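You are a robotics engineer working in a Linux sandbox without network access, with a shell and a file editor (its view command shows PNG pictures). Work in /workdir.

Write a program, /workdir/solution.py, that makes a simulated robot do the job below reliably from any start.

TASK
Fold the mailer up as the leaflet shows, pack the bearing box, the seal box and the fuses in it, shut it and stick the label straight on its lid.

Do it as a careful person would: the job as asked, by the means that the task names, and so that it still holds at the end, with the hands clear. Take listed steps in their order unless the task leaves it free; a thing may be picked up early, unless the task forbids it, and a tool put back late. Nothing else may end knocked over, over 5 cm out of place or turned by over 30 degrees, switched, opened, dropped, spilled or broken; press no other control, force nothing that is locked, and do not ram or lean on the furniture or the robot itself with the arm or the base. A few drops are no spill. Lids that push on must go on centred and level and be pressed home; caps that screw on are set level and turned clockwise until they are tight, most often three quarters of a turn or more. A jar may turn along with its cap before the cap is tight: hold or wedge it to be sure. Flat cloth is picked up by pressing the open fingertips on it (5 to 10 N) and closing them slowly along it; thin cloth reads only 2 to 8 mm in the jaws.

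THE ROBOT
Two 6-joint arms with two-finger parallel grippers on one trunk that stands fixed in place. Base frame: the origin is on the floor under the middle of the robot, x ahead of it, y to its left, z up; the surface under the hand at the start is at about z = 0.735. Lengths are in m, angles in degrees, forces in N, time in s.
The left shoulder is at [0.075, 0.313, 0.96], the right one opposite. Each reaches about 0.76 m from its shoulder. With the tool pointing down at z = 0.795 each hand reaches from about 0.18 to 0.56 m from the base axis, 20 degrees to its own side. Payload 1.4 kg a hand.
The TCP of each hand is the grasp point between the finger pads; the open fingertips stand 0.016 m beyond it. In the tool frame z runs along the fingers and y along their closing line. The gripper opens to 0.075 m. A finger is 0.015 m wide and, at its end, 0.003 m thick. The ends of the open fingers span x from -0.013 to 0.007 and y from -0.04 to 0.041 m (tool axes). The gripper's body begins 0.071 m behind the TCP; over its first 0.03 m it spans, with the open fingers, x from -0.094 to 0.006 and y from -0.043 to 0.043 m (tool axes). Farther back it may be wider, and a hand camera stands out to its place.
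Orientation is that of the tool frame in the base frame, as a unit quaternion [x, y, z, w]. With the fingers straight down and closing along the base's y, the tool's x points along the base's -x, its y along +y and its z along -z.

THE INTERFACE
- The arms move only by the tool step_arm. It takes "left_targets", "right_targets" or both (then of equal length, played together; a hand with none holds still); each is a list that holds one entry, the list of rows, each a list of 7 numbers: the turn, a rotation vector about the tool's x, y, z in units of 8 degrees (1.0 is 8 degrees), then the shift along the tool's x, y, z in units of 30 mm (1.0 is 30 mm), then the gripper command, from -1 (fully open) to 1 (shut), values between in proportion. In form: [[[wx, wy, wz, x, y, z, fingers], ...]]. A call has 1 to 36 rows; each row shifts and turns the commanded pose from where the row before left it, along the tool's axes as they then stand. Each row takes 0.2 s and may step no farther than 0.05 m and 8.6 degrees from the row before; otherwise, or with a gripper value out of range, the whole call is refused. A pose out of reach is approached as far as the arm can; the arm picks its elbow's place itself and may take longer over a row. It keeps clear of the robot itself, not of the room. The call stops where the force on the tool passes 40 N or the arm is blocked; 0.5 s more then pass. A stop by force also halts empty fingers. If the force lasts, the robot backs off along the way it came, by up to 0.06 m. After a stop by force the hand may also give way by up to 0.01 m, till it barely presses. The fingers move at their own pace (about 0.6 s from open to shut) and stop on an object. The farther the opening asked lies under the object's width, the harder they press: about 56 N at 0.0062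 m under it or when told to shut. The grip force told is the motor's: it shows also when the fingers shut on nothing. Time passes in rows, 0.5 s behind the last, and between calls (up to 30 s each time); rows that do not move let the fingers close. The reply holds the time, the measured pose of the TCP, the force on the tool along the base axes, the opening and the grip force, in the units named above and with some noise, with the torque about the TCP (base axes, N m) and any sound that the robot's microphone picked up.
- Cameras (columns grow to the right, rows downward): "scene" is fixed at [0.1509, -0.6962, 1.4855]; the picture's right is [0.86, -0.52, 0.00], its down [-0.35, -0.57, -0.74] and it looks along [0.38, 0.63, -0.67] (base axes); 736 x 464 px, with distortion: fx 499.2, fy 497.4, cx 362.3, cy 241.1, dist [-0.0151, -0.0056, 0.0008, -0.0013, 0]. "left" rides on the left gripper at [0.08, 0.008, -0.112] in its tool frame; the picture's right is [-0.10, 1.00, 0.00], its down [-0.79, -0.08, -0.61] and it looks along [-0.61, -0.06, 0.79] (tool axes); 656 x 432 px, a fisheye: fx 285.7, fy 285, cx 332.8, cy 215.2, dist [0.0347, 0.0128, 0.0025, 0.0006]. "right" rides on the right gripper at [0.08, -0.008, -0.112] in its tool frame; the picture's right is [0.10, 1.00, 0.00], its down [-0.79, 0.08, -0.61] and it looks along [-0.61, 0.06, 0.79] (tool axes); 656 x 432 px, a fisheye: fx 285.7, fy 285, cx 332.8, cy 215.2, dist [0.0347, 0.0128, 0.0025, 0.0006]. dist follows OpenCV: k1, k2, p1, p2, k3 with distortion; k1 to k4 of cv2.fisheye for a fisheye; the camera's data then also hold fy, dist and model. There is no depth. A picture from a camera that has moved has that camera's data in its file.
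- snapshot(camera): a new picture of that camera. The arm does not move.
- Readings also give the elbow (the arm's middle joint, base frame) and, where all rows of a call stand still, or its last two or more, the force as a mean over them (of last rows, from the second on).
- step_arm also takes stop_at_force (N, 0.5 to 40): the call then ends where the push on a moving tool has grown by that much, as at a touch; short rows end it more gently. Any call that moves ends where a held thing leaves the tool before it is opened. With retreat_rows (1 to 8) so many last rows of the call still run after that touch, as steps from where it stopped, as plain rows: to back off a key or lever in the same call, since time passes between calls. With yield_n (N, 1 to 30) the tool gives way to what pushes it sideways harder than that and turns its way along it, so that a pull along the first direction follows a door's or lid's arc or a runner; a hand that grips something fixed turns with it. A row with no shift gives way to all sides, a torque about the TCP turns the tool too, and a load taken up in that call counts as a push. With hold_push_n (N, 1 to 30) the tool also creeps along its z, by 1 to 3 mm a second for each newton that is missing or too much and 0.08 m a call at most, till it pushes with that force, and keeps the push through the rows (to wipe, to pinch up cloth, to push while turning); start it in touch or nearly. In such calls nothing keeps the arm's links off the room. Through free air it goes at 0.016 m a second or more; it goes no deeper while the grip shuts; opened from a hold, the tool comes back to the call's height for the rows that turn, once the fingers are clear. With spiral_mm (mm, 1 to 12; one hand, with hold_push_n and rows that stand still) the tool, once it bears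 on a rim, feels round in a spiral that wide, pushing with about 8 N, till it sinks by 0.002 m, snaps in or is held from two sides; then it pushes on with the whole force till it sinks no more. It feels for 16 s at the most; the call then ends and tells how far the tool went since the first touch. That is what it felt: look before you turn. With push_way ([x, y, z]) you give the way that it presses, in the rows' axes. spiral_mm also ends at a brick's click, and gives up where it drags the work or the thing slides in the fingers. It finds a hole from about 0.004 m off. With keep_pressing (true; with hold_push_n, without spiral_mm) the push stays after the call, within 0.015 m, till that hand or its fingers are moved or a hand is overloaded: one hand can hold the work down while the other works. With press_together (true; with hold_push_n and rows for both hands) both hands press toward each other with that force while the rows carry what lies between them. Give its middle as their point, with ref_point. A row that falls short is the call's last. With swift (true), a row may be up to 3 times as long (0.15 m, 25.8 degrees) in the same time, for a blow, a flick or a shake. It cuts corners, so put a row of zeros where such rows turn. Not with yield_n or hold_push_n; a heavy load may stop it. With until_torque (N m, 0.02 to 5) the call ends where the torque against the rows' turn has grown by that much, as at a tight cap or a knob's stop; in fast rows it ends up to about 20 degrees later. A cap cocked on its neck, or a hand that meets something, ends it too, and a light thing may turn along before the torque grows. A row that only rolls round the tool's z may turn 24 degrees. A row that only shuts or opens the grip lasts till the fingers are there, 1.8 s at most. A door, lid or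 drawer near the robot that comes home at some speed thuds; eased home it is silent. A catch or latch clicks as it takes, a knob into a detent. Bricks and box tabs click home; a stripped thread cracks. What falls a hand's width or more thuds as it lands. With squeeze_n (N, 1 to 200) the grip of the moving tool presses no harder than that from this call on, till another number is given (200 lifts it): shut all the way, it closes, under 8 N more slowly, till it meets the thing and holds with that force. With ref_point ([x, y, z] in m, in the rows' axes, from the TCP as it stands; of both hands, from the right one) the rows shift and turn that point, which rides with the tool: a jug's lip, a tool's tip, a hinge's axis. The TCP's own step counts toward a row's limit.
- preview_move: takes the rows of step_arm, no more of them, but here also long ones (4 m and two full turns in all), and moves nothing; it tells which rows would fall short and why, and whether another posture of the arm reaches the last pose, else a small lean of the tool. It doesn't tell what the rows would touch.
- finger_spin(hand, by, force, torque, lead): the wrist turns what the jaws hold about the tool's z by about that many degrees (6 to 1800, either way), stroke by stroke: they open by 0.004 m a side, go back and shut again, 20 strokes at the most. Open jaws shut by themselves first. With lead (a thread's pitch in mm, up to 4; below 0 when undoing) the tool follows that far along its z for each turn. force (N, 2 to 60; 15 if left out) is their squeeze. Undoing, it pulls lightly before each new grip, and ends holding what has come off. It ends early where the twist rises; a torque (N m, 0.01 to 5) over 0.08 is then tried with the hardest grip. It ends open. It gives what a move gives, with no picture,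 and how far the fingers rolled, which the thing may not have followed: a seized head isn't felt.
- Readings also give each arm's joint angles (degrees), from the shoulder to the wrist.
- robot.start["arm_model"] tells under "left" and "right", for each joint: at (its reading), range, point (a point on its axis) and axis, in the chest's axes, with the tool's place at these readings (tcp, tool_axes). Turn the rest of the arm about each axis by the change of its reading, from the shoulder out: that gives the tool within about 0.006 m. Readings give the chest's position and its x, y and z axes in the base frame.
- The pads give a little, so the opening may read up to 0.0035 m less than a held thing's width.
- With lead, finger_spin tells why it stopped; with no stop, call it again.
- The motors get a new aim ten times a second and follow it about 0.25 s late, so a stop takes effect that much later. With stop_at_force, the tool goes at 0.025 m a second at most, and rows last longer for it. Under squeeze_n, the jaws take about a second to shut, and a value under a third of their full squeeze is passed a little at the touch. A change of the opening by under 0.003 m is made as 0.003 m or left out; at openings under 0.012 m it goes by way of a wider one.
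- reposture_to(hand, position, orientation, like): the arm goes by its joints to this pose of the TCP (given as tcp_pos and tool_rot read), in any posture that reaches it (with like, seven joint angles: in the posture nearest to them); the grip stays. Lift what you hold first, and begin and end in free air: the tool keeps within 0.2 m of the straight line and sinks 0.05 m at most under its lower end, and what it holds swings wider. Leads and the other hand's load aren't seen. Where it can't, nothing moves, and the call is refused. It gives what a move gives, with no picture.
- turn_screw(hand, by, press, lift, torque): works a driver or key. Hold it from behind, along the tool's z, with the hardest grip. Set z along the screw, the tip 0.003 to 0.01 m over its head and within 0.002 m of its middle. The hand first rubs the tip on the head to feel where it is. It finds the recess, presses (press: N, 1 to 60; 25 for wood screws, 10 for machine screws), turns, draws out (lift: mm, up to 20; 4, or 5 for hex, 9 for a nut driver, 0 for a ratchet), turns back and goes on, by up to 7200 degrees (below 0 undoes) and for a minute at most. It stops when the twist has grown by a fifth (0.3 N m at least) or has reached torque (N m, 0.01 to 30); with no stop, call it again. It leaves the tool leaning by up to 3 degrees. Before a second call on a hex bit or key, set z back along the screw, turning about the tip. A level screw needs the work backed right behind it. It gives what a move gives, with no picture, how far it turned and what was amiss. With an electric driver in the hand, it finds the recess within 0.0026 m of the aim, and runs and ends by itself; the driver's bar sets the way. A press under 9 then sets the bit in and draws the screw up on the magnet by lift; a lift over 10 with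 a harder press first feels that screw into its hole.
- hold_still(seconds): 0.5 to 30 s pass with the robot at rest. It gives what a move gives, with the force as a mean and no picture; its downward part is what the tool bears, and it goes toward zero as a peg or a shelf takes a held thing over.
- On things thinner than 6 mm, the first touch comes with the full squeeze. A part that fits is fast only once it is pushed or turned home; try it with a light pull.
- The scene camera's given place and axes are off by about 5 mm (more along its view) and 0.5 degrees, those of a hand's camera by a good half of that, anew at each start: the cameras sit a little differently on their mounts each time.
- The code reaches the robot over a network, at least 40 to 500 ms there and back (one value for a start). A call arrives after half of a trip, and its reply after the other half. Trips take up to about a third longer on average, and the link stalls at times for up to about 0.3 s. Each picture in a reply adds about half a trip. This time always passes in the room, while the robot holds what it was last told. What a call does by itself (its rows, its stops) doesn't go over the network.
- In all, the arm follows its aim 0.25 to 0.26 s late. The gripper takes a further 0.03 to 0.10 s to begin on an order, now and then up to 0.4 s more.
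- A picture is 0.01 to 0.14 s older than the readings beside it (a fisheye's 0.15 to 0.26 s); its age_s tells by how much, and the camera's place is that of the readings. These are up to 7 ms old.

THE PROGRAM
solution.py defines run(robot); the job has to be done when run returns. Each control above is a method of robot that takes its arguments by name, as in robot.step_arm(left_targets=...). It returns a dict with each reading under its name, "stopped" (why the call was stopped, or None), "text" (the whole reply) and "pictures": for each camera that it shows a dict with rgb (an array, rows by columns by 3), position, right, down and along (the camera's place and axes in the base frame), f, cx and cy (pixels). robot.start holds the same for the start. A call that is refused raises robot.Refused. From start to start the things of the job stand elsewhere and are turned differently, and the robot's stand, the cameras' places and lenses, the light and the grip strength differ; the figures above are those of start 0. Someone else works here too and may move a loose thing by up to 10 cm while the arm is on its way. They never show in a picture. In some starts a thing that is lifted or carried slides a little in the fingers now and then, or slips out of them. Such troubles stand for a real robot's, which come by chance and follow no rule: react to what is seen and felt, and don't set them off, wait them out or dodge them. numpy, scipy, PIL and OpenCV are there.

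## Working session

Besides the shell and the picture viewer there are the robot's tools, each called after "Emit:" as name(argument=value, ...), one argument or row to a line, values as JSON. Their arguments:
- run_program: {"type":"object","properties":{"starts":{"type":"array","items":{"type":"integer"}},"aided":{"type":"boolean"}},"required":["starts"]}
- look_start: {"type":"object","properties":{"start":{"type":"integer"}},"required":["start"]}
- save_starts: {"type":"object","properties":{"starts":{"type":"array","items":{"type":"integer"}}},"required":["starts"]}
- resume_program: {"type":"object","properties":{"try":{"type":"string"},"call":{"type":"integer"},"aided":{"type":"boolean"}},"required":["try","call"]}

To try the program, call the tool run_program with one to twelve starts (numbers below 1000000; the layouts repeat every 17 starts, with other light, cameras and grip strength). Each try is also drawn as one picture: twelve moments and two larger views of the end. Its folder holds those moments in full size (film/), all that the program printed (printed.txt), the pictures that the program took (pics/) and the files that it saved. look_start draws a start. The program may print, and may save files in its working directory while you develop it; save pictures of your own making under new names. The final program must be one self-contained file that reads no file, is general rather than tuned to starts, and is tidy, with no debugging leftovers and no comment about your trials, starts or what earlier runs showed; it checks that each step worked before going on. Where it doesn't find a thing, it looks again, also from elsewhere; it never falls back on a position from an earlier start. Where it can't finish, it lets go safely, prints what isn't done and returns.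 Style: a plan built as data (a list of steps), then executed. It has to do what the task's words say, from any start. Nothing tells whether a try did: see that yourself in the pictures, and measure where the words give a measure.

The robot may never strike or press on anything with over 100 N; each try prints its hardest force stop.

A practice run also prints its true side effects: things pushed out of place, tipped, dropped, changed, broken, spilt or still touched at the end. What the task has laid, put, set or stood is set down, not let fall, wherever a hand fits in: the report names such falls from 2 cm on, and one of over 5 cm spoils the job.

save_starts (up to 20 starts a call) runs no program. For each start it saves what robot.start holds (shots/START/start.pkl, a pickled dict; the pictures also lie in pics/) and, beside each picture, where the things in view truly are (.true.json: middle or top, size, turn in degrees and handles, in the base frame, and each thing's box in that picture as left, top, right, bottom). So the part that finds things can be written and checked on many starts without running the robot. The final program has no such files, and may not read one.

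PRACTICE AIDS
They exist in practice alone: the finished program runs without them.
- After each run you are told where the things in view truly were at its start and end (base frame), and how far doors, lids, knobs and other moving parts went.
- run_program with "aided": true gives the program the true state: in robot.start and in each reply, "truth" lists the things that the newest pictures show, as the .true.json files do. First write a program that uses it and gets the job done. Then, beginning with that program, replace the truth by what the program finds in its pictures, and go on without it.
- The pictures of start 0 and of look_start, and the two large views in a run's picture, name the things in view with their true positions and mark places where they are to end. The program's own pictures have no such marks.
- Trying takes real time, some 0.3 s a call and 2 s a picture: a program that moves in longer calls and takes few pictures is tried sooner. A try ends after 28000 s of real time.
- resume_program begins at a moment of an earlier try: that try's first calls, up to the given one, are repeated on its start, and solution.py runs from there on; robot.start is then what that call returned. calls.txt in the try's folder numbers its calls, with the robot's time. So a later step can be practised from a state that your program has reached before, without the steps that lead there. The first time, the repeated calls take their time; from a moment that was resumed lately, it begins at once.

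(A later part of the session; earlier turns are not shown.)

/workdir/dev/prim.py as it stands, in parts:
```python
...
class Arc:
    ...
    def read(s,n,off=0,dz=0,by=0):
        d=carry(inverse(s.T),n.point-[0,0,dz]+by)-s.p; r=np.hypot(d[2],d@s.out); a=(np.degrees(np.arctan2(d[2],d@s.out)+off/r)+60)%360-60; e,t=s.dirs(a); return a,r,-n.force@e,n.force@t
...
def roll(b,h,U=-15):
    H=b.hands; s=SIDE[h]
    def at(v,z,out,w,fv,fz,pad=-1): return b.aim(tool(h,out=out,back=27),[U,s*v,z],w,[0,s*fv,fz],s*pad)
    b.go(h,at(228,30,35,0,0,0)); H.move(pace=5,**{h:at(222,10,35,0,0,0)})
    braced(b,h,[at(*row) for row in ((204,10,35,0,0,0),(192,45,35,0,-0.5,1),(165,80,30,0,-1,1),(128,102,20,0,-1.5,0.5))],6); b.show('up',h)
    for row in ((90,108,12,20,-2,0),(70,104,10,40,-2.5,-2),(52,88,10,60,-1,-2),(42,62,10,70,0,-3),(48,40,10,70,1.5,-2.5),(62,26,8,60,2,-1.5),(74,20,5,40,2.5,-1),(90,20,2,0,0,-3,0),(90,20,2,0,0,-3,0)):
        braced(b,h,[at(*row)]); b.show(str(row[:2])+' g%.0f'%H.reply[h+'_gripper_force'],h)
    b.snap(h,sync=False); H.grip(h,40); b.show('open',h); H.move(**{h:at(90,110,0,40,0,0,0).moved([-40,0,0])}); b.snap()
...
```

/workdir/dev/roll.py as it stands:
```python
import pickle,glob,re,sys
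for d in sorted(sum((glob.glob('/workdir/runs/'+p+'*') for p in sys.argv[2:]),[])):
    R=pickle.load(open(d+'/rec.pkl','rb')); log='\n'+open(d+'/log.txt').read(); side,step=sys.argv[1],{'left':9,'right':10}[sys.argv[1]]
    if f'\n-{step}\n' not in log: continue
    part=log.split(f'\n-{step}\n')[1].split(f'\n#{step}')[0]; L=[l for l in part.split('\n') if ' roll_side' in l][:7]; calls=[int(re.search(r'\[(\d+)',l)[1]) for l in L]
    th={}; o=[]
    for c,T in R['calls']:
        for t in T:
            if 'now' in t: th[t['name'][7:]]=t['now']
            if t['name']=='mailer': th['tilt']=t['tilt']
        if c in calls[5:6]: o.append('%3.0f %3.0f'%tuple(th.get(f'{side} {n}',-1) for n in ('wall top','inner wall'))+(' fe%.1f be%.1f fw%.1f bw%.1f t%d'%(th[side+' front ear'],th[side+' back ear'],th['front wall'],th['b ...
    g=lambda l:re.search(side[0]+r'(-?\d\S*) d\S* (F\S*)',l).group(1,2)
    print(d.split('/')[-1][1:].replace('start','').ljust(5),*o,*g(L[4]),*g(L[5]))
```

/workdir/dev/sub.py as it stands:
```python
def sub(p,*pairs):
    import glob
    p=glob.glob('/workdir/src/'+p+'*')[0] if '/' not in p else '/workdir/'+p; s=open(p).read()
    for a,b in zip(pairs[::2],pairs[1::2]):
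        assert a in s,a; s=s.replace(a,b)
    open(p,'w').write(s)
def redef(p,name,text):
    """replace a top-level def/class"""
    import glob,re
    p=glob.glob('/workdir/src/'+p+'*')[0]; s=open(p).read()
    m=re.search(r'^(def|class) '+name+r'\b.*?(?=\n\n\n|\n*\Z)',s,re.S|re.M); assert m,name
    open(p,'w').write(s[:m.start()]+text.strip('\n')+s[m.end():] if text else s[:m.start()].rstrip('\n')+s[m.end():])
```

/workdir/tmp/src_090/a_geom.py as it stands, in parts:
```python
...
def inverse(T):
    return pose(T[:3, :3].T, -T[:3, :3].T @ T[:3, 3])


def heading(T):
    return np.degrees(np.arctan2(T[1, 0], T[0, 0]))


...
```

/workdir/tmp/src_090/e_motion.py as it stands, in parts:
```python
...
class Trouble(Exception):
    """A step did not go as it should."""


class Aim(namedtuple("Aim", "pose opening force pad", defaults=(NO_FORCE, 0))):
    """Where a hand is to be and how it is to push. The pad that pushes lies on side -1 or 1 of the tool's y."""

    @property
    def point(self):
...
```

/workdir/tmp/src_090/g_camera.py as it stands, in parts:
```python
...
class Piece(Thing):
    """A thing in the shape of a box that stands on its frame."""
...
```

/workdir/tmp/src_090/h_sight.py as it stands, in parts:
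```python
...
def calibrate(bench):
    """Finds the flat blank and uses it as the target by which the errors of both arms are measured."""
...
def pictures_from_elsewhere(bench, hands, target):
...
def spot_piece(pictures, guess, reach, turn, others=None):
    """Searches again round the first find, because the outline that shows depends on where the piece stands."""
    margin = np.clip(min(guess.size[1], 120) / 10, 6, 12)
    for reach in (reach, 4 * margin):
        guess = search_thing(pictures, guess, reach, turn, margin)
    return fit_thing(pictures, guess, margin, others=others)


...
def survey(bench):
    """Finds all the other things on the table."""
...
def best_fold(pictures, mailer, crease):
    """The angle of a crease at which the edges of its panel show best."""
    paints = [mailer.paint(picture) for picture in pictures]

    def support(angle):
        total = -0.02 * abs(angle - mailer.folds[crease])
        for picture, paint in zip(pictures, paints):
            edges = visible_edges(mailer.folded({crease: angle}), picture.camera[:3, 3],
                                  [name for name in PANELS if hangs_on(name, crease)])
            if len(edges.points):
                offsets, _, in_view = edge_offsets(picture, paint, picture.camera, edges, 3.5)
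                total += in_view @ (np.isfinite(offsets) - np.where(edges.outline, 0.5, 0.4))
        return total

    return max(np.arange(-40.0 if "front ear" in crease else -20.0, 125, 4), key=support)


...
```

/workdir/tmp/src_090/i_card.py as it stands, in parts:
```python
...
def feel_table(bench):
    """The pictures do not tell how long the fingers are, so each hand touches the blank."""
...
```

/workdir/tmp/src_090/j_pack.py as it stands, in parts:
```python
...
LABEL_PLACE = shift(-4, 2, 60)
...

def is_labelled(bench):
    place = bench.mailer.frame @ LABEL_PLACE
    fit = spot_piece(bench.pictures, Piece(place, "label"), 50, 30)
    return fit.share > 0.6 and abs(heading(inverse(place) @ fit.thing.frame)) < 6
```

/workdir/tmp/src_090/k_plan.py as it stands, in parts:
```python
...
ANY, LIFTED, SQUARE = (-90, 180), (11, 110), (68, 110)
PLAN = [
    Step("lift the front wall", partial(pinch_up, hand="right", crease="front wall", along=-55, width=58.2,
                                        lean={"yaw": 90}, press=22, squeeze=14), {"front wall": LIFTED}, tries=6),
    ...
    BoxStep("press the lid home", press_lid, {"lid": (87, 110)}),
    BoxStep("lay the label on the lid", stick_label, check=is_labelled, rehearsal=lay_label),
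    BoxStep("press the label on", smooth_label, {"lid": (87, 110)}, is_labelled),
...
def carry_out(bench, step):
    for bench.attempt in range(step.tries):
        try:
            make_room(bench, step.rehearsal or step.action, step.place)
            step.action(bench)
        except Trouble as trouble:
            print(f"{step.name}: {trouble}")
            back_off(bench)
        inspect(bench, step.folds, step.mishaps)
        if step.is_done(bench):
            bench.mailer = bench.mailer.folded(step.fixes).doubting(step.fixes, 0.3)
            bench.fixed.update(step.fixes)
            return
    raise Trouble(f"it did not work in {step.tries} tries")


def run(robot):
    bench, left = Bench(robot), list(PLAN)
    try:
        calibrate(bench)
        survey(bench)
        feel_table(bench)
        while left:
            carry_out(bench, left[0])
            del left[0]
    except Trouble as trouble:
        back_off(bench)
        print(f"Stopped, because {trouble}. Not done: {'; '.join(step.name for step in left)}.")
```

```bash
cd /workdir
python - <<'E'
import sys,re; sys.path.insert(0,'dev')
from sub import sub,redef
sub('h_','''    return max(np.arange(-40.0 if "front ear" in crease else -20.0, 125, 4), key=support)''','''    return max(np.arange(-40.0 if "front ear" in crease else -20.0, 93 if crease == "lid" else 125, 4), key=support)''')
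redef('j_','is_labelled','''def is_labelled(bench):
    place, pictures = bench.mailer.frame @ LABEL_PLACE, bench.pictures
    for hands in (None, ["right"]):
        if hands:
            pictures = pictures_from_elsewhere(bench, hands, place[:3, 3])
        fit = spot_piece(pictures, Piece(place, "label"), 50, 30)
        if fit.share > 0.6 and abs(heading(inverse(place) @ fit.thing.frame)) < 6:
            return True
    return False
''')
sub('e_','''    """A step did not go as it should."""

''','''    """A step did not go as it should."""


# Fitting a shape to pictures that show nothing of it can fail with one of the latter two.
SETBACKS = (Trouble, ValueError, cv2.error)

''')
s=open('src/k_plan.py').read()
s=s.replace('except Trouble as trouble:','except SETBACKS as trouble:')
s=s.replace('''        calibrate(bench)
        survey(bench)
        feel_table(bench)
        while left:
            carry_out(bench, left[0])
            del left[0]''','''        for prepare in PREPARATIONS:
            prepare(bench)
        while to_do:
            carry_out(bench, to_do[0])
            del to_do[0]''').replace('bench, left = Bench','bench, to_do = Bench').replace('for step in left','for step in to_do').replace('PLAN = [\n','PREPARATIONS = [calibrate, survey, feel_table]\nPLAN = [\n')
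open('src/k_plan.py','w').write(s)
E
python -c "import black" 2>&1 | tail -1; python -c "import pyflakes" 2>&1 | tail -1; cat src/*.py | awk '{l=length($0); if(l>120)a++; if(l>125)b++; if(l>130)c++} END{print a,b,c}'; grep -n '.\{131,\}' src/*.py | sed 's#src/\(.\)_[a-z]*.py#\1#'
```

```text
ModuleNotFoundError: No module named 'black'
ModuleNotFoundError: No module named 'pyflakes'
76 41 23
d:122:        via = arm.angles_for(shift(*by) @ arm.true_pose(blend := path[-1] + share * (others[0][0] - path[-1])), blend, rounds=6)[0]
e:121:            self.reply = self.robot.step_arm(**{hand + "_targets": [list(own)] for hand, own in zip(tracks, zip(*rows))}, **options)
e:164:            self.reply = self.robot.reposture_to(hand=hand, position=(tcp[:3, 3] / 1000).tolist(), like=self.reply[hand + "_joint angles"],
f:61:        self.mailer = self.mailer.folded(folds).doubting([name for name in folds if name not in self.fixed and "wall top" not in name], 4)
g:196:    likely = (np.where(edges.outline[:, None], (drop > 0.45) & (colour[:, :-16] > 0.55), inner) & (here > before) & (here >= after)
g:230:            weights = 1 / (noise ** 2 + (width / 3) ** 2) / (1 + ((offsets - J @ step) / np.maximum(width, 1.5 * noise)) ** 2) ** 2
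h:289:                       for size in {(length, width, height), (length, height, width), (width, height, length)}), key=lambda fit: fit.share)
i:72:    bench.hands.move(pace, **{hand: way, OTHER[hand]: [holder.pushing([*-share * aim.force[:2], holder.force[2]]) for aim in way]})
i:209:        return sum(np.minimum(gaps(frame) - enough, 0).sum() for frame in way(*detour)) - 0.1 * np.hypot(*detour[1:]) - 4 * abs(detour[0] - 0.5)
i:226:        return min(bench.ease(hand, aim, obstacles), aim.point[0] - bench.table_edge - 10, 20) - 0.1 * np.linalg.norm(aim.point - handy)
i:257:        return [at(frames[0]), at(frames[0], force=-6 * UP), *(at(frame, force=drag) for frame, drag in zip(frames, [drags[0], *drags]))]
i:264:        hands.move(5, **{hand: [aim.pushing([*hands.state(hand).force[:2].clip(-6, 6), -6])] * 2 for hand, aim in hands.aims.items()})
i:316:    bench.lead(hand, clamped(33, 0.6), clamped(22, 0.3), *[at(22, span + 8, span + 8, 0, 3)] * 2, at(13, 70, 70, 0, 6, 45), pace=6)
i:322:    """Puts a pad behind the lifted edge and folds the wall far over, since it springs back. It pushes harder where the wall lags."""
i:363:    bench.lead(hand, at(begin - 15, 0, 64), at(begin - 15, 0), *[at(a, (a - begin) / 25) for a in (begin, *arc(begin, top, 11), top)])
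i:364:    bench.lead(hand, *[at(a, (a - rest) / (top - rest)) for a in arc(top, rest - 22, 14)], at(rest - 22, 0).drawn_back(40), pace=7)
i:467:        braced(bench, hand, [at(204, 10, 35), at(190, 44, 35, 0, -0.5, 1), at(160, 74, 35, 0, -1, 1), at(126, 86, 30, 0, -1.5, 0.5)], 6)
i:474:        braced(bench, hand, [at(95, 46, 12, 54, pad=1, wall=wall), at(95, 48, 30, 50, -1, pad=1, wall=72), at(95, 50, 45, 46, -3, pad=1)])
i:503:    at, begin = partial(Hinge(bench, wall, -12).aim, tool(hand, 90, 10, 10), radius=63, behind=-3, opening=12), bench.mailer.folds[wall]
i:586:            left=[Aim(frame @ inverse(mailer.frame) @ held, 0, -1.8 * share * frame[:3, 0]) for frame, (_, _, share) in zip(frames, rows)])
i:625:        bench.lead(hand, bench.aim(tool(hand, 90, 10, back), carry(lid, [202, 25, -CARD / 2]), opening, push * lid[:3, 2], -1), pace=4)
k:7:    """An action, the folds that it must leave as (least, most) degrees, any further check, and the folds that it fixes for good."""
k:29:    Step("fold the front wall up", sweep_front_wall, {"front wall": (85, 110), "left front ear": ANY, "right front ear": ANY}, tries=6),
```

```bash
cd /workdir; ls; wc -l src/*.py; grep -n '.\{121,\}' src/*.py | wc -l; cat mk.py
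```

```text
dev
lg
lga
lgr
lgs
mk.py
mk.sh
pics
runs
shots
solution.py
src
start0
tf
tmp
   124 src/a_geom.py
   104 src/b_arm.py
   116 src/c_mailer.py
   130 src/d_room.py
   200 src/e_motion.py
   118 src/f_bench.py
   268 src/g_camera.py
   293 src/h_sight.py
   636 src/i_card.py
   209 src/j_pack.py
    93 src/k_plan.py
  2291 total
76
# mk.py [final] [last=N] [run step]: builds solution.py (with harness unless final); prints the call to resume from
import sys,glob,pickle,base64
A=sys.argv[1:]; s=''.join(open(f).read() for f in sorted(glob.glob('/workdir/src/*.py')))
if 'final' not in A:
    s+=open('/workdir/dev/harness.py').read()+''.join('\n'+a.upper() for a in A if '=' in a); A=[a for a in A if '=' not in a]
    if A:
        d=sorted(glob.glob(f'/workdir/runs/{A[0]}*'),key=len)[0]; S=pickle.load(open(d+'/rec.pkl','rb'))['states'][int(A[1]) if len(A)<3 else A[2]]
        s+=f'\nFIRST={A[1]}\nSTATE={base64.b64encode(pickle.dumps(S))!r}\n'; print(d.split('/')[-1],S['call'])
open('/workdir/solution.py','w').write(s+'\n'*('final' not in sys.argv)); compile(s,'s','exec')
```

```bash
cd /workdir; cat src/a_geom.py src/b_arm.py src/c_mailer.py
```

```text
"""Folds a card mailer, packs three items in it, shuts it and sticks the label on its lid.

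The job is the list PLAN at the end of this file. After each step the cameras compare the mailer with a model of it,
and the step is done again if it has not worked. Lengths are in mm and angles in degrees; a hand's pose is that of
the point between its fingertips.
"""
import re
from collections import namedtuple
from contextlib import suppress
from dataclasses import dataclass, field, replace
from functools import cached_property, lru_cache, partial
from itertools import product

import cv2
import numpy as np
from scipy.ndimage import gaussian_filter1d
from scipy.optimize import least_squares
from scipy.spatial.distance import cdist
from scipy.spatial.transform import Rotation

HANDS = ("left", "right")
SIDE = {"left": 1, "right": -1}
OTHER = {"left": "right", "right": "left"}


# ---------------------------------------------------------------- geometry

def unit(v):
    v = np.asarray(v, float)
    return v / np.linalg.norm(v, axis=-1, keepdims=True)


def rot(vector):
    return cv2.Rodrigues(np.asarray(vector, float))[0]


def rotvec(R):
    return Rotation.from_matrix(R).as_rotvec() if R[0, 0] + R[1, 1] + R[2, 2] < 0 else _small_rotvec(R)


def _small_rotvec(R):
    v = 0.5 * np.array([R[2, 1] - R[1, 2], R[0, 2] - R[2, 0], R[1, 0] - R[0, 1]])
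    s = np.sqrt(v @ v)
    return v if s < 1e-9 else v * np.arctan2(s, 0.5 * (R[0, 0] + R[1, 1] + R[2, 2] - 1)) / s


def rot_x(degrees):
    return rot([np.radians(degrees), 0, 0])


def rot_y(degrees):
    return rot([0, np.radians(degrees), 0])


def rot_z(degrees):
    return rot([0, 0, np.radians(degrees)])


def sind(degrees):
    return np.sin(np.radians(degrees))


def cosd(degrees):
    return np.cos(np.radians(degrees))


def pose(R=np.eye(3), p=(0, 0, 0)):
    T = np.eye(4)
    T[:3, :3], T[:3, 3] = R, p
    return T


def shift(x, y, z):
    return pose(p=(x, y, z))


def nudge(six):
    """A pose from a rotation vector and a shift."""
    return pose(rot(six[:3]), six[3:])


def six_of(T):
    return np.concatenate([rotvec(T[:3, :3]), T[:3, 3]])


def inverse(T):
    return pose(T[:3, :3].T, -T[:3, :3].T @ T[:3, 3])


def heading(T):
    return np.degrees(np.arctan2(T[1, 0], T[0, 0]))


def carry(T, points):
    return np.asarray(points, float) @ T[:3, :3].T + T[:3, 3]


def between(A, B, t):
    return pose(A[:3, :3] @ rot(t * rotvec(A[:3, :3].T @ B[:3, :3])), A[:3, 3] + t * (B[:3, 3] - A[:3, 3]))


def apart(A, B):
    """Distance and angle in degrees between two poses."""
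    return np.linalg.norm(A[:3, 3] - B[:3, 3]), np.degrees(np.linalg.norm(rotvec(A[:3, :3].T @ B[:3, :3])))


def axes(z, x):
    """The orientation with this z axis and its x axis nearest to the given one."""
    z = unit(z)
    x = unit(x - z * np.dot(x, z))
    return np.column_stack([x, np.cross(z, x), z])


def spread_out(points, count):
    """The indices of the first point and of others that lie as far apart as can be."""
    distances, chosen = cdist(points, points), [0]
    while len(chosen) < count and distances[chosen].min(0).max() > 0:
        chosen.append(distances[chosen].min(0).argmax())
    return chosen


UP = np.array([0, 0, 1.0])
DOWN = np.diag([-1.0, 1.0, -1.0])


# ---------------------------------------------------------------- the arms

JOINTS = [0, 1, 3, 4, 5, 6]
TIP = shift(0, 0, 16)
FULL_OPENING = 75.0
NO_BALLS = np.zeros((0, 4))
LINK_MASSES = np.array([1.4, 1.0, 0.47, 0.4, 0.75])
JOINT_FLEX = np.radians([0, 0.04, 0.0, 0.29, 0.26, 0])
JOINT_PLAY = np.radians([0, 0, 0, 0.09, 0.07, 0])
JOINT_BACKLASH = np.radians([0.13, 0.02, 0, 0.01, 0.02, 0.02])
JOINT_LAG = np.radians([0.14, 0.35, 0.2, 0.32, 0.27, 0.22])
JOINT_STIFFNESS = 1000 * np.array([80, 80, 80, 10.5, 10, 10])
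LOAD_FLEX = np.radians([0.035, 0.035, 0.035, 0.28, 0.28, 0.28]) / 1000
STRAIGHT_ELBOW = np.radians(18)
READY_POSTURE = np.radians([25, 35, 80, 55, 90, 0])
# The errors of an arm: joint offsets, then turn and shift of its camera, then of its base.
ERROR_MEAN = np.r_[np.zeros(12), np.radians([0, -0.9, 0]), 0, 0, 0]
ERROR_SPREAD = np.r_[np.radians([0.6, 0.5, 0.5, 4, 3, 4]), [0.005] * 3, [2.2] * 3,
                     np.radians([0.3, 0.4, 0.1]), 14, 8, 6]


def cross(a, b):
    return a[..., [1, 2, 0]] * b[..., [2, 0, 1]] - a[..., [2, 0, 1]] * b[..., [1, 2, 0]]


def damped_step(J, miss):
    return np.linalg.solve(J.T @ J + (30 + 0.02 * miss @ miss) * np.eye(6), J.T @ miss)


class Arm:
    """Kinematics of one arm, as its motors read it and as it truly stands."""

    def __init__(self, start, name):
        model = start["arm_model"][name]
        chest = pose(np.array(start["chest axes"]).T, 1000 * np.array(start["chest position"]))
        self.name = name
        self.at = np.radians(model["at"])[JOINTS]
        self.limits = np.radians(model["range"])[JOINTS]
        self.limits[2, 0] = max(self.limits[2, 0], STRAIGHT_ELBOW)
        self.points = carry(chest, 1000 * np.array(model["point"])[JOINTS])
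        self.axes = unit(np.array(model["axis"])[JOINTS] @ chest[:3, :3].T)
        tool = chest @ pose(np.array(model["tool_axes"]).T, 1000 * np.array(model["tcp"]))
        self.tool = pose(Rotation.from_matrix(tool[:3, :3]).as_matrix(), tool[:3, 3]) @ TIP
        self.errors = ERROR_MEAN.copy()
        self.load = NO_BALLS

    def chain(self, q):
        """The fingertip pose, the joint axes and points on them at these joint angles."""
        R, t = np.eye(3), np.zeros(3)
        joint_axes, points = np.empty((6, 3)), np.empty((6, 3))
        for i in range(6):
            joint_axes[i], points[i] = R @ self.axes[i], R @ self.points[i] + t
            R = R @ rot(self.axes[i] * (q[i] - self.at[i]))
            t = points[i] - R @ self.points[i]
        return pose(R, t) @ self.tool, joint_axes, points

    def sag(self, q):
        T, joint_axes, p = self.chain(q)
        centres = np.array([(p[1] + p[2]) / 2, (p[2] + p[3]) / 2, (p[3] + p[4]) / 2, p[5], carry(T, [-44, 0, -101])])
        moments = np.array([LINK_MASSES[max(j - 1, 0):] @ (centres[max(j - 1, 0):] - p[j]) for j in range(6)])
        torque = 0.00981 * (joint_axes[:, 1] * moments[:, 0] - joint_axes[:, 0] * moments[:, 1])
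        return JOINT_FLEX * torque + JOINT_PLAY * np.tanh(torque / 0.05)

    def base(self, errors):
        foot = pose(p=self.points[0])
        return foot @ nudge(errors[12:]) @ inverse(foot)

    def true_pose(self, q):
        return self.base(self.errors) @ self.chain(q + self.errors[:6] + self.sag(q))[0]

    def leeway(self, q):
        """Degrees left to the nearest joint stop."""
        return np.degrees(np.minimum(q - self.limits[:, 0], self.limits[:, 1] - q).min())

    def _solve(self, T, q, low, high, rounds):
        for _ in range(rounds):
            F, joint_axes, points = self.chain(q)
            miss = np.concatenate([T[:3, 3] - F[:3, 3], 200 * rotvec(T[:3, :3] @ F[:3, :3].T)])
            if miss @ miss < 1e-4:
                break
            J = np.hstack([cross(joint_axes, F[:3, 3] - points), 200 * joint_axes]).T
            step = damped_step(J, miss)
            if (at_stop := np.where(step < 0, q <= low, q >= high)).any():
                step = damped_step(J * ~at_stop, miss)
            if np.abs(step).max() < 1e-6:
                break
            q = np.clip(q + step * min(1, 0.4 / np.abs(step).max()), low, high)
        return q, np.sqrt(miss @ miss)

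    def read_angles(self, T, q):
        """The joint angles at which the motors read this fingertip pose."""
        return self._solve(T, q, -np.pi, np.pi, 8)[0]

    def angles_for(self, T, q, margin=2.5, rounds=25):
        """Joint readings near q that truly put the fingertips at T, and by how much they miss."""
        goal = inverse(self.base(self.errors)) @ T
        low, high = self.limits[:, 0] + np.radians(margin), self.limits[:, 1] - np.radians(margin)
        for _ in range(2):
            extra = self.errors[:6] + self.sag(q)
            q, miss = self._solve(goal, q + extra, low + extra, high + extra, rounds)
            q = q - extra
        return q, miss


# ---------------------------------------------------------------- the mailer
# Its frame lies on the table under the middle of the base: u runs to the lid, v to the left.

CARD = 3.0
Panel = namedtuple("Panel", "parent hinge outward corners")


def both_sides(half):
    return half + [(u, -v) for u, v in reversed(half)]


def cut_blank():
    panels = {
        "base": Panel(None, (0, 0), (1, 0), both_sides([(56.5, 93.3), (-56.5, 93.3)])),
        "front wall": Panel("base", (-56.5, 0), (-1, 0), both_sides([(-56.5, 89.85), (-114.7, 89.85)])),
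        "back wall": Panel("base", (56.5, 0), (1, 0), both_sides([(114.4, 89.85), (56.5, 89.85)])),
        "lid": Panel("back wall", (114.4, 0), (1, 0), both_sides([(224.2, 82.1), (114.4, 82.1)])),
        "tuck flap": Panel("lid", (224.2, 0), (1, 0), both_sides(
            [(277.5, 56), (274.5, 67), (266.5, 74.7), (255.5, 77.6), (224.2, 77.6)])),
    }
    ear = [(113, 89.85), (111.5, 116.7), (98.2, 142.6), (64, 142.6), (60, 139), (60, 89.85)]
    wing = [(218.4, 82.1), (203.2, 131.6), (164.5, 131.6), (141.3, 117.2), (129.2, 106.3), (121.1, 95.3), (117, 82.1)]
    for side, sign in SIDE.items():
        for name, parent, corners in (
                ("front ear", "front wall", [(-u, v) for u, v in reversed(ear)]),
                ("back ear", "back wall", ear),
                ("lid wing", "lid", wing),
                ("outer wall", "base", [(58, 93.3), (58, 151.35), (-58, 151.35), (-58, 93.3)]),
                ("wall top", side + " outer wall", [(54.5, 151.35), (54.5, 158.1), (-54.5, 158.1), (-54.5, 151.35)]),
                ("inner wall", side + " wall top", [(54.3, 158.1), (51, 215.2), (-51, 215.2), (-54.3, 158.1)])):
            mirrored = [(u, sign * v) for u, v in corners][::sign]
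            panels[f"{side} {name}"] = Panel(parent, (0, mirrored[0][1]), (0, sign), mirrored)
    return panels


PANELS = cut_blank()
CREASES = [name for name in PANELS if name != "base"]


def crease_line(name):
    """A point of a crease and the axis round which it folds up, in the flat blank."""
    panel = PANELS[name]
    return np.array([*panel.hinge, CARD / 2]), np.array([panel.outward[1], -panel.outward[0], 0.0])


def hangs_on(name, crease):
    return name is not None and (name == crease or hangs_on(PANELS[name].parent, crease))


HANGS_ON = np.array([[hangs_on(name, crease) for crease in CREASES] for name in PANELS])


@dataclass(eq=False)
class Thing:
    """Something that can slide and turn on its support. The doubts tell how well its turn and its place are known."""
    frame: np.ndarray
    doubts: np.ndarray = field(default_factory=lambda: np.array([20.0, 50, 50]), kw_only=True)

    def placed(self, frame):
        return replace(self, frame=frame)

    def changed(self, by):
        return self.placed(self.frame @ pose(rot_z(by[0]), [by[1], by[2], 0]))

    def edge_motion(self, edges):
        turning = np.radians(cross(edges.points - self.frame[:3, 3], edges.normals) @ self.frame[:3, 2])
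        return np.column_stack([turning, edges.normals @ self.frame[:3, :2]])

    def is_straight(self, points):
        return True


@dataclass(eq=False)
class Mailer(Thing):
    """Where the mailer stands and how far each crease is folded, in degrees."""
    folds: dict = field(default_factory=lambda: dict.fromkeys(CREASES, 0.0))
    doubts: np.ndarray = field(default_factory=lambda: np.r_[20, 50, 50, [0.3] * len(CREASES)], kw_only=True)
    bloom = 0.15

    def folded(self, folds):
        return replace(self, folds={**self.folds, **folds})

    def doubting(self, creases, degrees):
        return replace(self, doubts=np.r_[self.doubts[:3], np.where(np.isin(CREASES, list(creases)), degrees, self.doubts[3:])])

    @cached_property
    def panels(self):
        """For each panel, the pose that takes its points from the flat blank to the room."""
        poses = {"base": self.frame}
        for name in CREASES:
            point, axis = crease_line(name)
            R = rot(axis * np.radians(self.folds[name]))
            poses[name] = poses[PANELS[name].parent] @ pose(R, point - R @ point)
        return poses

    def solids(self):
        return {name: Solid(T, PANELS[name].corners, CARD) for name, T in self.panels.items()}

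    def changed(self, by):
        return super().changed(by).folded({name: self.folds[name] + more for name, more in zip(CREASES, by[3:])})

    def edge_motion(self, edges):
        folding = [cross(edges.points - carry(self.panels[name], point), edges.normals) @ self.panels[name][:3, :3] @ axis
                   for name, (point, axis) in zip(CREASES, map(crease_line, CREASES))]
        return np.hstack([super().edge_motion(edges), np.radians(folding).T * HANGS_ON[edges.owners]])

    def is_straight(self, points):
        """The lock tabs and the thumb notch break the edges that they lie on."""
        u, v = points[:, 0], np.abs(points[:, 1])
        return ~((v > 215) & (np.abs(np.abs(u) - 30) < 13) | (u < -114) & (v < 12))

    def paint(self, picture):
        return brown(picture)
```

```bash
cd /workdir; cat src/d_room.py src/e_motion.py src/f_bench.py
```

```text
# ---------------------------------------------------------------- keeping clear of things

Solid = namedtuple("Solid", "pose corners height")


def block(T, length, width, height):
    """A box that stands on the origin of T."""
    return Solid(T, both_sides([(length / 2, width / 2), (-length / 2, width / 2)]), height)


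def finger_balls():
    balls = []
    for back, flare, radius in ((2, 5, 1.5), (8, 11, 2.2), (15, 18, 3), (23, 26, 4), (32, 36, 5.3),
                                (42, 50, 7), (53, 80, 9), (66, 104, 11)):
        for x in np.linspace(6 - radius, radius - flare, int(np.ceil((6 + flare) / (5 + 1.5 * radius)))):
            balls.append((x, radius, -back, radius))
    return np.array(balls)


FINGER_BALLS = finger_balls()
PALM_BALLS = np.array(
    [(x, y, -89, 11) for x in np.linspace(-88, -4, 5) for y in np.linspace(-34, 34, 4)]
    + [(-44, 0, -back, 31) for back in (118, 140, 165)]
    + [(x, 0, -131, 11) for x in (0, 20, 40, 60)] + [(85, 0, -133, 22), (-80, 0, -120, 17)])


def carry_balls(T, balls):
    return np.column_stack([carry(T, balls[:, :3]), balls[:, 3]])


def hand_balls(T, opening, *load):
    """Balls (centre, radius) that fill a hand whose fingertips are at T."""
    finger = FINGER_BALLS + [0, opening / 2, 0, 0]
    return carry_balls(T, np.vstack([finger, finger * [1, -1, 1, 1], PALM_BALLS, *load]))


def arm_balls(arm, q, opening, as_read=False):
    errors = 0 * arm.errors if as_read else arm.errors
    T, joint_axes, (_, shoulder, elbow, wrist, knuckle, _) = arm.chain(q + errors[:6])
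    forearm = elbow + rot(joint_axes[2] * np.radians(-35)) @ unit(wrist - elbow) * 80
    links = np.array([(*(shoulder + t * (elbow - shoulder)), 48) for t in (0, 0.25, 0.5, 0.75, 1)]
                     + [(*(forearm + t * (wrist - forearm)), 45) for t in (0, 0.25, 0.5, 0.75, 1)]
                     + [(*knuckle, 40), (*(knuckle + 37 * SIDE[arm.name] * joint_axes[4]), 39),
                        (*carry(T, [-44, 0, -195]), 36)])
    base = arm.base(errors)
    links[:, :3] = carry(base, links[:, :3])
    return np.vstack([hand_balls(base @ T, opening, arm.load), links])


def ball_gap(a, b):
    return (cdist(a[:, :3], b[:, :3]) - a[:, 3:] - b[:, 3]).min()


class Obstacles:
    def __init__(self, solids):
        self.names = list(solids)
        self.planes = np.zeros((len(solids), 12, 4))
        for planes, (T, corners, height) in zip(self.planes, solids.values()):
            corners = np.array(corners, float)
            normals = unit((np.roll(corners, -1, 0) - corners)[:, ::-1] * [1, -1])
            sides = np.column_stack([normals, np.zeros(len(corners)), -(normals * corners).sum(1)])
            planes[:] = np.vstack([[0, 0, -1, 0], [0, 0, 1, -height], np.resize(sides, (10, 4))]) @ inverse(T)

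    def gaps(self, balls, axis=1):
        """How far the balls stay from each solid, or with axis 0 each ball from the solids."""
        beyond = self.planes[..., :3] @ balls[:, :3].T + self.planes[..., 3:]
        over, beside = beyond[:, :2].max(1), beyond[:, 2:].max(1)
        distance = np.hypot(over.clip(0), beside.clip(0)) + np.maximum(over, beside).clip(None, 0)
        return (distance - balls[:, 3]).min(axis)

    def arm_gaps(self, arm, q, opening):
        return np.append(self.gaps(arm_balls(arm, q, opening)), body_gap(arm, q, opening))

    def hits(self, eye, rays):
        """For each ray from the eye, the first solid that it meets and how far off that is."""
        toward = self.planes[..., :3] @ rays.T + 1e-9
        depths = -(self.planes @ np.append(eye, 1))[..., None] / toward
        enter, leave = np.where(toward < 0, depths, 0).max(1), np.where(toward > 0, depths, np.inf).min(1)
        enter[leave <= enter.clip(0)] = np.inf
        return enter.argmin(0), enter.min(0)


KEEP_OUT = Obstacles({"platform": block(shift(0, 0, 790), 336, 820, 72)})


def body_gap(arm, q, opening):
    """How far the arm stays from the robot's body by the robot's own reckoning, which cuts short any move that touches."""
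    balls = arm_balls(arm, q, opening, as_read=True)
    hand, upper_arm = balls[:-13], balls[-13:-8]
    return min(KEEP_OUT.gaps(balls)[0], ball_gap(hand, upper_arm) - 30)


def find_route(arm, begin, end, opening, obstacles, other_arm):
    """Postures that lead from begin to end, clear of the obstacles and the other arm; None if there are none."""
    def gaps_at(q):
        balls = arm_balls(arm, q, opening)
        return balls[0, :3], np.r_[obstacles.gaps(balls), ball_gap(balls, other_arm) - 15, body_gap(arm, q, opening)]

    def clear(a, b):
        count = 2 + int(np.degrees(np.abs(b - a)) @ [8, 8, 7, 5, 4, 2] / 20)
        for t in sorted(np.arange(1, count + 1) / count, key=lambda t: t * 7.3 % 1):
            tip, gaps = gaps_at(a + t * (b - a))
            if (gaps < np.min([np.minimum(g - 2 + 0.2 * np.linalg.norm(tip - p), margin) for p, g in ends], axis=0)).any():
                return False
        return True

    def shortened(route):
        skip = next((i for i in range(len(route) - 1, 1, -1) if clear(route[0], route[i])), 1)
        return route[1:] and [route[skip]] + shortened(route[skip:])

    ends, margin = [gaps_at(begin), gaps_at(end)], 22
    if clear(begin, end):
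        return [end]
    chance, own, others = np.random.default_rng(0), [[end]], [[begin]]
    for turn, margin in enumerate(np.linspace(22, 8, 500)):
        own, others = others, own
        path, share, by = own[0], 0, [0, 0, 50 + 50 * (turn // 2)]
        if turn >= 6:
            path, share = own[int(len(own) * chance.random() ** 2)], chance.random() ** 3
            by = chance.uniform(0.3, 1) * chance.normal([-20, 70 * SIDE[arm.name], 80], [70, 100, 60])
        via = arm.angles_for(shift(*by) @ arm.true_pose(blend := path[-1] + share * (others[0][0] - path[-1])), blend, rounds=6)[0]
        if clear(path[-1], via):
            own.append(path + [via])
            for other in sorted(others, key=lambda other: np.linalg.norm(other[-1] - via))[:4]:
                if clear(via, other[-1]):
                    route = own[-1] + other[::-1]
                    return shortened(route if route[0] is begin else route[::-1])
    return None


# ---------------------------------------------------------------- moving the hands

NO_FORCE = np.zeros(3)


class Trouble(Exception):
    """A step did not go as it should."""


# Fitting a shape to pictures that show nothing of it can fail with one of the latter two.
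SETBACKS = (Trouble, ValueError, cv2.error)


class Aim(namedtuple("Aim", "pose opening force pad", defaults=(NO_FORCE, 0))):
    """Where a hand is to be and how it is to push. The pad that pushes lies on side -1 or 1 of the tool's y."""

    @property
    def point(self):
        return carry(self.pose, [0, self.pad * self.opening / 2, 0])

    def moved(self, by):
        return self._replace(pose=shift(*by) @ self.pose)

    def drawn_back(self, by):
        return self._replace(pose=self.pose @ shift(0, 0, -by))

    def opened(self, opening):
        return self._replace(opening=opening)

    def pushing(self, force):
        return self._replace(force=np.array(force, float))

    def toward(self, goal, t):
        return Aim(between(self.pose, goal.pose, t), *(a + t * (b - a) for a, b in zip(self[1:], goal[1:])))


def aim_in(frame, R, point, opening, force=NO_FORCE, pad=0):
    return Aim(frame @ pose(R, point) @ shift(0, -pad * opening / 2, 0), opening, frame[:3, :3] @ force, pad)


class Hands:
    """Moves the fingertips to true places. The joints are soft, so a push is made by aiming beyond the place."""

    def __init__(self, robot):
        self.robot = robot
        self.reply = robot.start
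        self.arms = {hand: Arm(robot.start, hand) for hand in HANDS}
        self.command, self.angles, self.led, self.aims = {}, {}, {}, {}
        self.heading = {hand: np.zeros(6) for hand in HANDS}
        self.adrift, self.clicks = set(HANDS), 0
        for hand in HANDS:
            self.take_readings(hand)

    def read_pose(self, hand):
        R = Rotation.from_quat(self.reply[hand + "_tool_rot"]).as_matrix()
        return pose(R, 1000 * np.array(self.reply[hand + "_tcp_pos"])) @ TIP

    def read_angles(self, hand):
        return self.arms[hand].read_angles(self.read_pose(hand), np.radians(self.reply[hand + "_joint angles"])[JOINTS])

    def opening(self, hand):
        return 1000 * self.reply[hand + "_grip_width"]

    def take_readings(self, hand):
        self.command[hand], self.angles[hand] = self.read_pose(hand), self.read_angles(hand)
        opening = self.aims[hand].opening if hand in self.aims else self.opening(hand)
        self.aims[hand] = Aim(self.arms[hand].true_pose(self.angles[hand]), opening)

    def torque(self, hand):
        q = self.read_angles(hand)
        return JOINT_STIFFNESS * (self.arms[hand].read_angles(self.command[hand], q) - q - JOINT_LAG * self.heading[hand])

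    def link_angles(self, hand):
        return self.read_angles(hand) - self.give(hand, self.torque(hand))

    def state(self, hand):
        """Where the hand truly is and how it pushes."""
        q, aim, weight = self.link_angles(hand), self.aims[hand], 1 / (JOINT_STIFFNESS * JOINT_LAG)
        force = np.linalg.lstsq(self.levers(hand, q, aim) * weight[:, None], self.torque(hand) * weight, rcond=None)[0]
        return Aim(self.arms[hand].true_pose(q), self.opening(hand), force, aim.pad)

    def levers(self, hand, q, aim):
        T, joint_axes, points = self.arms[hand].chain(q)
        return cross(joint_axes, aim._replace(pose=T).point - points)

    def give(self, hand, torque):
        """How far the links stay behind their motors."""
        return LOAD_FLEX * torque + JOINT_BACKLASH * np.clip(self.heading[hand] + torque / 400, -1, 1)

    def lead(self, hand, q, aim):
        """The pose to command for this aim. A push is eased where the arm would count as blocked or as meeting the body."""
        arm, torque = self.arms[hand], self.levers(hand, q, aim) @ aim.force
        for share in 0.96 ** np.arange(40):
            self.led[hand] = (q + JOINT_LAG * self.heading[hand] + share * torque / JOINT_STIFFNESS
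                              + self.give(hand, share * torque))
            command = arm.chain(self.led[hand])[0]
            distance, angle = apart(command, arm.chain(q)[0])
            if not aim.force.any() or (distance < min(24 + 4.9 * share * np.linalg.norm(aim.force), 135) and angle < 24
                                       and body_gap(arm, self.led[hand], aim.opening) > 5):
                break
        return command

    def row(self, hand, q, aim):
        self.heading[hand] = np.clip(self.heading[hand] + (q - self.angles[hand]) / np.radians(0.1), -1, 1)
        command = self.lead(hand, q, aim)
        step = TIP @ inverse(self.command[hand]) @ command @ inverse(TIP)
        turn, slide = np.degrees(rotvec(step[:3, :3])), step[:3, 3]
        share = 1 / max(1, np.linalg.norm(turn) / 8.4, np.linalg.norm(slide) / 48)
        self.command[hand] = self.command[hand] @ inverse(TIP) @ nudge(share * np.r_[np.radians(turn), slide]) @ TIP
        self.angles[hand], self.aims[hand] = q, aim
        return np.r_[share * turn / 8, share * slide / 30, np.clip(1 - 2 * aim.opening / FULL_OPENING, -1, 1)].tolist()

    def send(self, tracks, **options):
        """Makes one call, and gives how many of its rows were run."""
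        rows, beliefs = [], [(dict(self.command), dict(self.angles), dict(self.aims))]
        for entries in zip(*tracks.values()):
            rows.append([self.row(hand, *entry) for hand, entry in zip(tracks, entries)])
            beliefs.append((dict(self.command), dict(self.angles), dict(self.aims)))
        try:
            self.reply = self.robot.step_arm(**{hand + "_targets": [list(own)] for hand, own in zip(tracks, zip(*rows))}, **options)
        except self.robot.Refused as refusal:
            self.command, self.angles, self.aims = beliefs[0]
            raise Trouble(str(refusal)) from None
        self.clicks += self.reply["text"].count("click")
        cut = re.search(r"(?:stopped in|out of reach.*?) row (\d+)", self.reply["text"])
        if cut:
            self.command, self.angles, self.aims = beliefs[int(cut[1])]
            self.adrift.update(HANDS)
        return int(cut[1]) if cut else len(rows)

    def play(self, tracks, **options):
        """Runs lists of (joint angles, aim), one entry for each row. It goes on after a harmless stop."""
        total, done = max(map(len, tracks.values())), 0
        while done < total:
            rows = range(done, min(done + 36, total))
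            done += self.send({hand: [track[min(i, len(track) - 1)] for i in rows] for hand, track in tracks.items()}, **options)
            if stopped := self.reply["stopped"]:
                harmless = all(self.is_harmless(hand, stopped) for hand in tracks)
                total, tracks = max(total, done + 1), {hand: [(self.angles[hand], self.aims[hand])] for hand in HANDS} | tracks
                self.adrift.update(HANDS)
                for hand in sorted(HANDS, key=lambda hand: self.aims[hand].force[2]) if harmless else ():
                    self.anchor(hand)
                for hand in self.adrift:
                    self.take_readings(hand)
                if not harmless:
                    for hand in HANDS if "left the tool" in stopped else ():
                        self.arms[hand].load = NO_BALLS
                    raise Trouble(stopped)
            elif "out of reach" in self.reply["text"]:
                raise Trouble("a place was out of reach")

    def is_harmless(self, hand, stop):
        """Card may slip off the pads, and a hand that has kept up with its aim has not run into anything."""
        aim = self.aims[hand]
        if "force" in stop:
            return not aim.force.any() and apart(self.arms[hand].true_pose(self.read_angles(hand)), aim.pose)[0] < 15
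        return "left the tool" in stop and not len(self.arms[hand].load)

    def anchor(self, hand):
        """After a stop the commanded pose is known only roughly. Naming it outright makes it exact again."""
        tcp = self.command[hand] @ inverse(TIP)
        with suppress(self.robot.Refused):
            self.reply = self.robot.reposture_to(hand=hand, position=(tcp[:3, 3] / 1000).tolist(), like=self.reply[hand + "_joint angles"],
                                                 orientation=Rotation.from_matrix(tcp[:3, :3]).as_quat().tolist())
            self.adrift = set(HANDS) if self.reply["stopped"] else self.adrift - {hand}

    def move(self, pace=10, squeeze=None, **ways):
        """Leads each hand straight through its aims, by about pace mm a row; two hands keep in step."""
        tracks = {hand: [(self.angles[hand], self.aims[hand])] for hand in ways}
        for leg in range(max(map(len, ways.values()))):
            ends = {hand: (tracks[hand][-1][1], way[min(leg, len(way) - 1)]) for hand, way in ways.items()}
            count = int(np.ceil(max(max(*np.divide(apart(a.pose, b.pose), (pace, min(pace, 6))), 0.5,
                                        np.linalg.norm(a.force - b.force) / 4, abs(a.opening - b.opening) / (1.5 * pace))
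                                    for a, b in ends.values())))
            for hand, (begin, end) in ends.items():
                for i in range(1, count + 1):
                    aim = begin.toward(end, i / count)
                    q, miss = self.arms[hand].angles_for(aim.pose, tracks[hand][-1][0])
                    if miss > 8:
                        raise Trouble(f"the {hand} hand cannot reach its aim")
                    tracks[hand].append((q, aim))
        self.play({hand: track[1:] for hand, track in tracks.items()}, **({"squeeze_n": squeeze} if squeeze else {}))

    def swing(self, hand, postures, goal):
        """Leads a hand by its joints through free air. The jaws move only at the end."""
        arm, track = self.arms[hand], []
        for a, b in zip([self.angles[hand], *postures], postures):
            distance, angle = apart(arm.chain(a)[0], arm.chain(b)[0])
            count = int(np.ceil(max(distance / 36, angle / 7, np.degrees(np.abs(b - a).max()) / 7, 0.5)))
            shares = np.cumsum([0.5] + [1] * (count - 1) + [0.4, 0.1, 0])
            track += [a + (b - a) * share / shares[-1] for share in shares]
        on_the_way = goal.opened(self.aims[hand].opening)
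        self.play({hand: [(q, on_the_way) for q in track[:-4]] + [(q, goal) for q in track[-4:]]})
        if hand in self.adrift:
            self.anchor(hand)

    def wait(self, seconds):
        self.reply = self.robot.hold_still(seconds=seconds)


# ---------------------------------------------------------------- the bench

TABLE = 735.0
TABLE_MIDDLE = shift(400, -50, TABLE)
ROBOT_SOLIDS = {"table": block(shift(600, 0, TABLE - 50), 1200, 3000, 50),
                "platform": block(shift(0, 0, 800), 296, 820, 52),
                "column": block(shift(-60, 0, 850), 200, 260, 900)}
# Where things may be till they are found.
UNSEEN_SOLIDS = {"low things": block(shift(600, 0, TABLE), 1200, 3000, 85),
                 "tall things": block(shift(760, 0, TABLE), 400, 3000, 400)}


def tool(hand, yaw=0, out=0, back=0):
    """Fingers down and turned inward by yaw; the hand then leans out to its own side and back to the robot."""
    return rot_y(-back) @ rot_x(-SIDE[hand] * out) @ rot_z(-SIDE[hand] * yaw) @ DOWN


class Bench:
    """The hands and what is known of the things before them."""

    def __init__(self, robot):
        self.robot = robot
        self.hands = Hands(robot)
        self.scene_errors = np.zeros(6)
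        self.chance = np.random.default_rng(0)
        self.mailer = Mailer(TABLE_MIDDLE)
        self.pieces, self.contents = {}, {}
        self.unseen = dict(UNSEEN_SOLIDS)
        self.table_edge = self.label_lean = None
        self.pictures, self.sightings, self.way_back = [], [], []
        self.fixed, self.locked, self.set_down, self.attempt = set(), set(), set(), 0

    def note(self, item):
        """Notes where an item is. One that lies in the mailer is told in the mailer's frame, since it moves with it."""
        self.forget(item.name)
        frame = inverse(self.mailer.frame) @ item.frame
        if (np.abs(frame[:2, 3]) < PANELS["base"].corners[0]).all():
            self.contents[item.name] = item.placed(frame)
        else:
            self.pieces[item.name] = item

    def forget(self, name):
        self.pieces.pop(name, None)
        self.contents.pop(name, None)

    def all_pieces(self):
        return self.pieces | {name: item.placed(self.mailer.frame @ item.frame) for name, item in self.contents.items()}

    def solids(self, *but):
        solids = {**ROBOT_SOLIDS, **self.unseen}
        for thing in (self.mailer, *self.all_pieces().values()):
            solids.update(thing.solids())
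        return {name: solid for name, solid in solids.items() if name not in but}

    def surroundings(self, *but):
        """What stays in its place when the mailer is moved."""
        return Obstacles(self.solids(*PANELS, *self.contents, *but))

    def expect(self, folds):
        self.mailer = self.mailer.folded(folds).doubting([name for name in folds if name not in self.fixed and "wall top" not in name], 4)

    def balls(self, hand):
        return arm_balls(self.hands.arms[hand], self.hands.angles[hand], self.hands.aims[hand].opening)

    def posture(self, hand, T, margin=2.5):
        return self.hands.arms[hand].angles_for(T, READY_POSTURE * [-SIDE[hand], 1, 1, 1, 1, 1], margin)

    def ease(self, hand, aim, obstacles, *balls):
        """How freely a hand takes up an aim: the least of its gaps in mm and of the leeway of its joints in degrees."""
        arm, (q, miss) = self.hands.arms[hand], self.posture(hand, aim.pose)
        gaps = obstacles.arm_gaps(arm, q, aim.opening) + 7 * np.isin([*obstacles.names, "body"], ["table", "board", "base"])
        return min(gaps.min(), arm.leeway(q) - 2, *(ball_gap(arm_balls(arm, q, aim.opening), b) - 20 for b in balls)) - miss

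    def go(self, hand, aim):
        """Takes a hand through free air to this aim."""
        hands = self.hands
        if max(*apart(aim.pose, hands.aims[hand].pose), abs(aim.opening - hands.aims[hand].opening)) < 0.5:
            return
        end, miss = self.posture(hand, aim.pose)
        opening = max(aim.opening, hands.aims[hand].opening)
        route = miss < 8 and find_route(hands.arms[hand], hands.angles[hand], end, opening,
                                        Obstacles(self.solids()), self.balls(OTHER[hand]))
        if not route:
            raise Trouble(f"the {hand} hand finds no way to its aim")
        hands.swing(hand, route, aim)

    def lead(self, hand, *aims, pace=5, squeeze=None):
        self.hands.move(pace, squeeze, **{hand: list(aims)})

    def lift(self, hand, points, radius, *way, pace=5):
        """Lifts a load that fills the balls round these points of the hand, and notes the way to put it back."""
        self.hands.arms[hand].load = np.column_stack([points, np.full(len(points), radius)])
        self.way_back = [*way[::-1], self.hands.aims[hand]]
        self.lead(hand, *way, pace=pace)

    def unload(self, hand):
        self.hands.arms[hand].load = NO_BALLS

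    def glance(self, *cameras):
        """Makes sure that the mailer shows in its place, and no better anywhere near it."""
        pictures, mailer = take_pictures(self, *cameras), self.mailer
        fit, rival = (fit_thing(pictures, replace(mailer, doubts=np.r_[doubts, mailer.doubts[3:] / 2]), reach)
                      for doubts, reach in (((1, 3, 3), 8), ((5, 20, 20), 30)))
        if fit.count < self.least_share * (fit.expected - 20) or (
                rival.share > fit.share + 0.08 and apart(rival.thing.frame, fit.thing.frame)[0] > 6 + 4 * self.attempt):
            raise Trouble("the mailer has moved")
        self.mailer = replace(fit.thing, doubts=mailer.doubts)

    @property
    def least_share(self):
        """How much of an outline must show from close by. After a new look from afar, less will do."""
        return max(0.55 - 0.08 * self.attempt, 0.35)

    def aim(self, R, point, opening=0, force=NO_FORCE, pad=0):
        return aim_in(self.mailer.frame, R, point, opening, force, pad)
```

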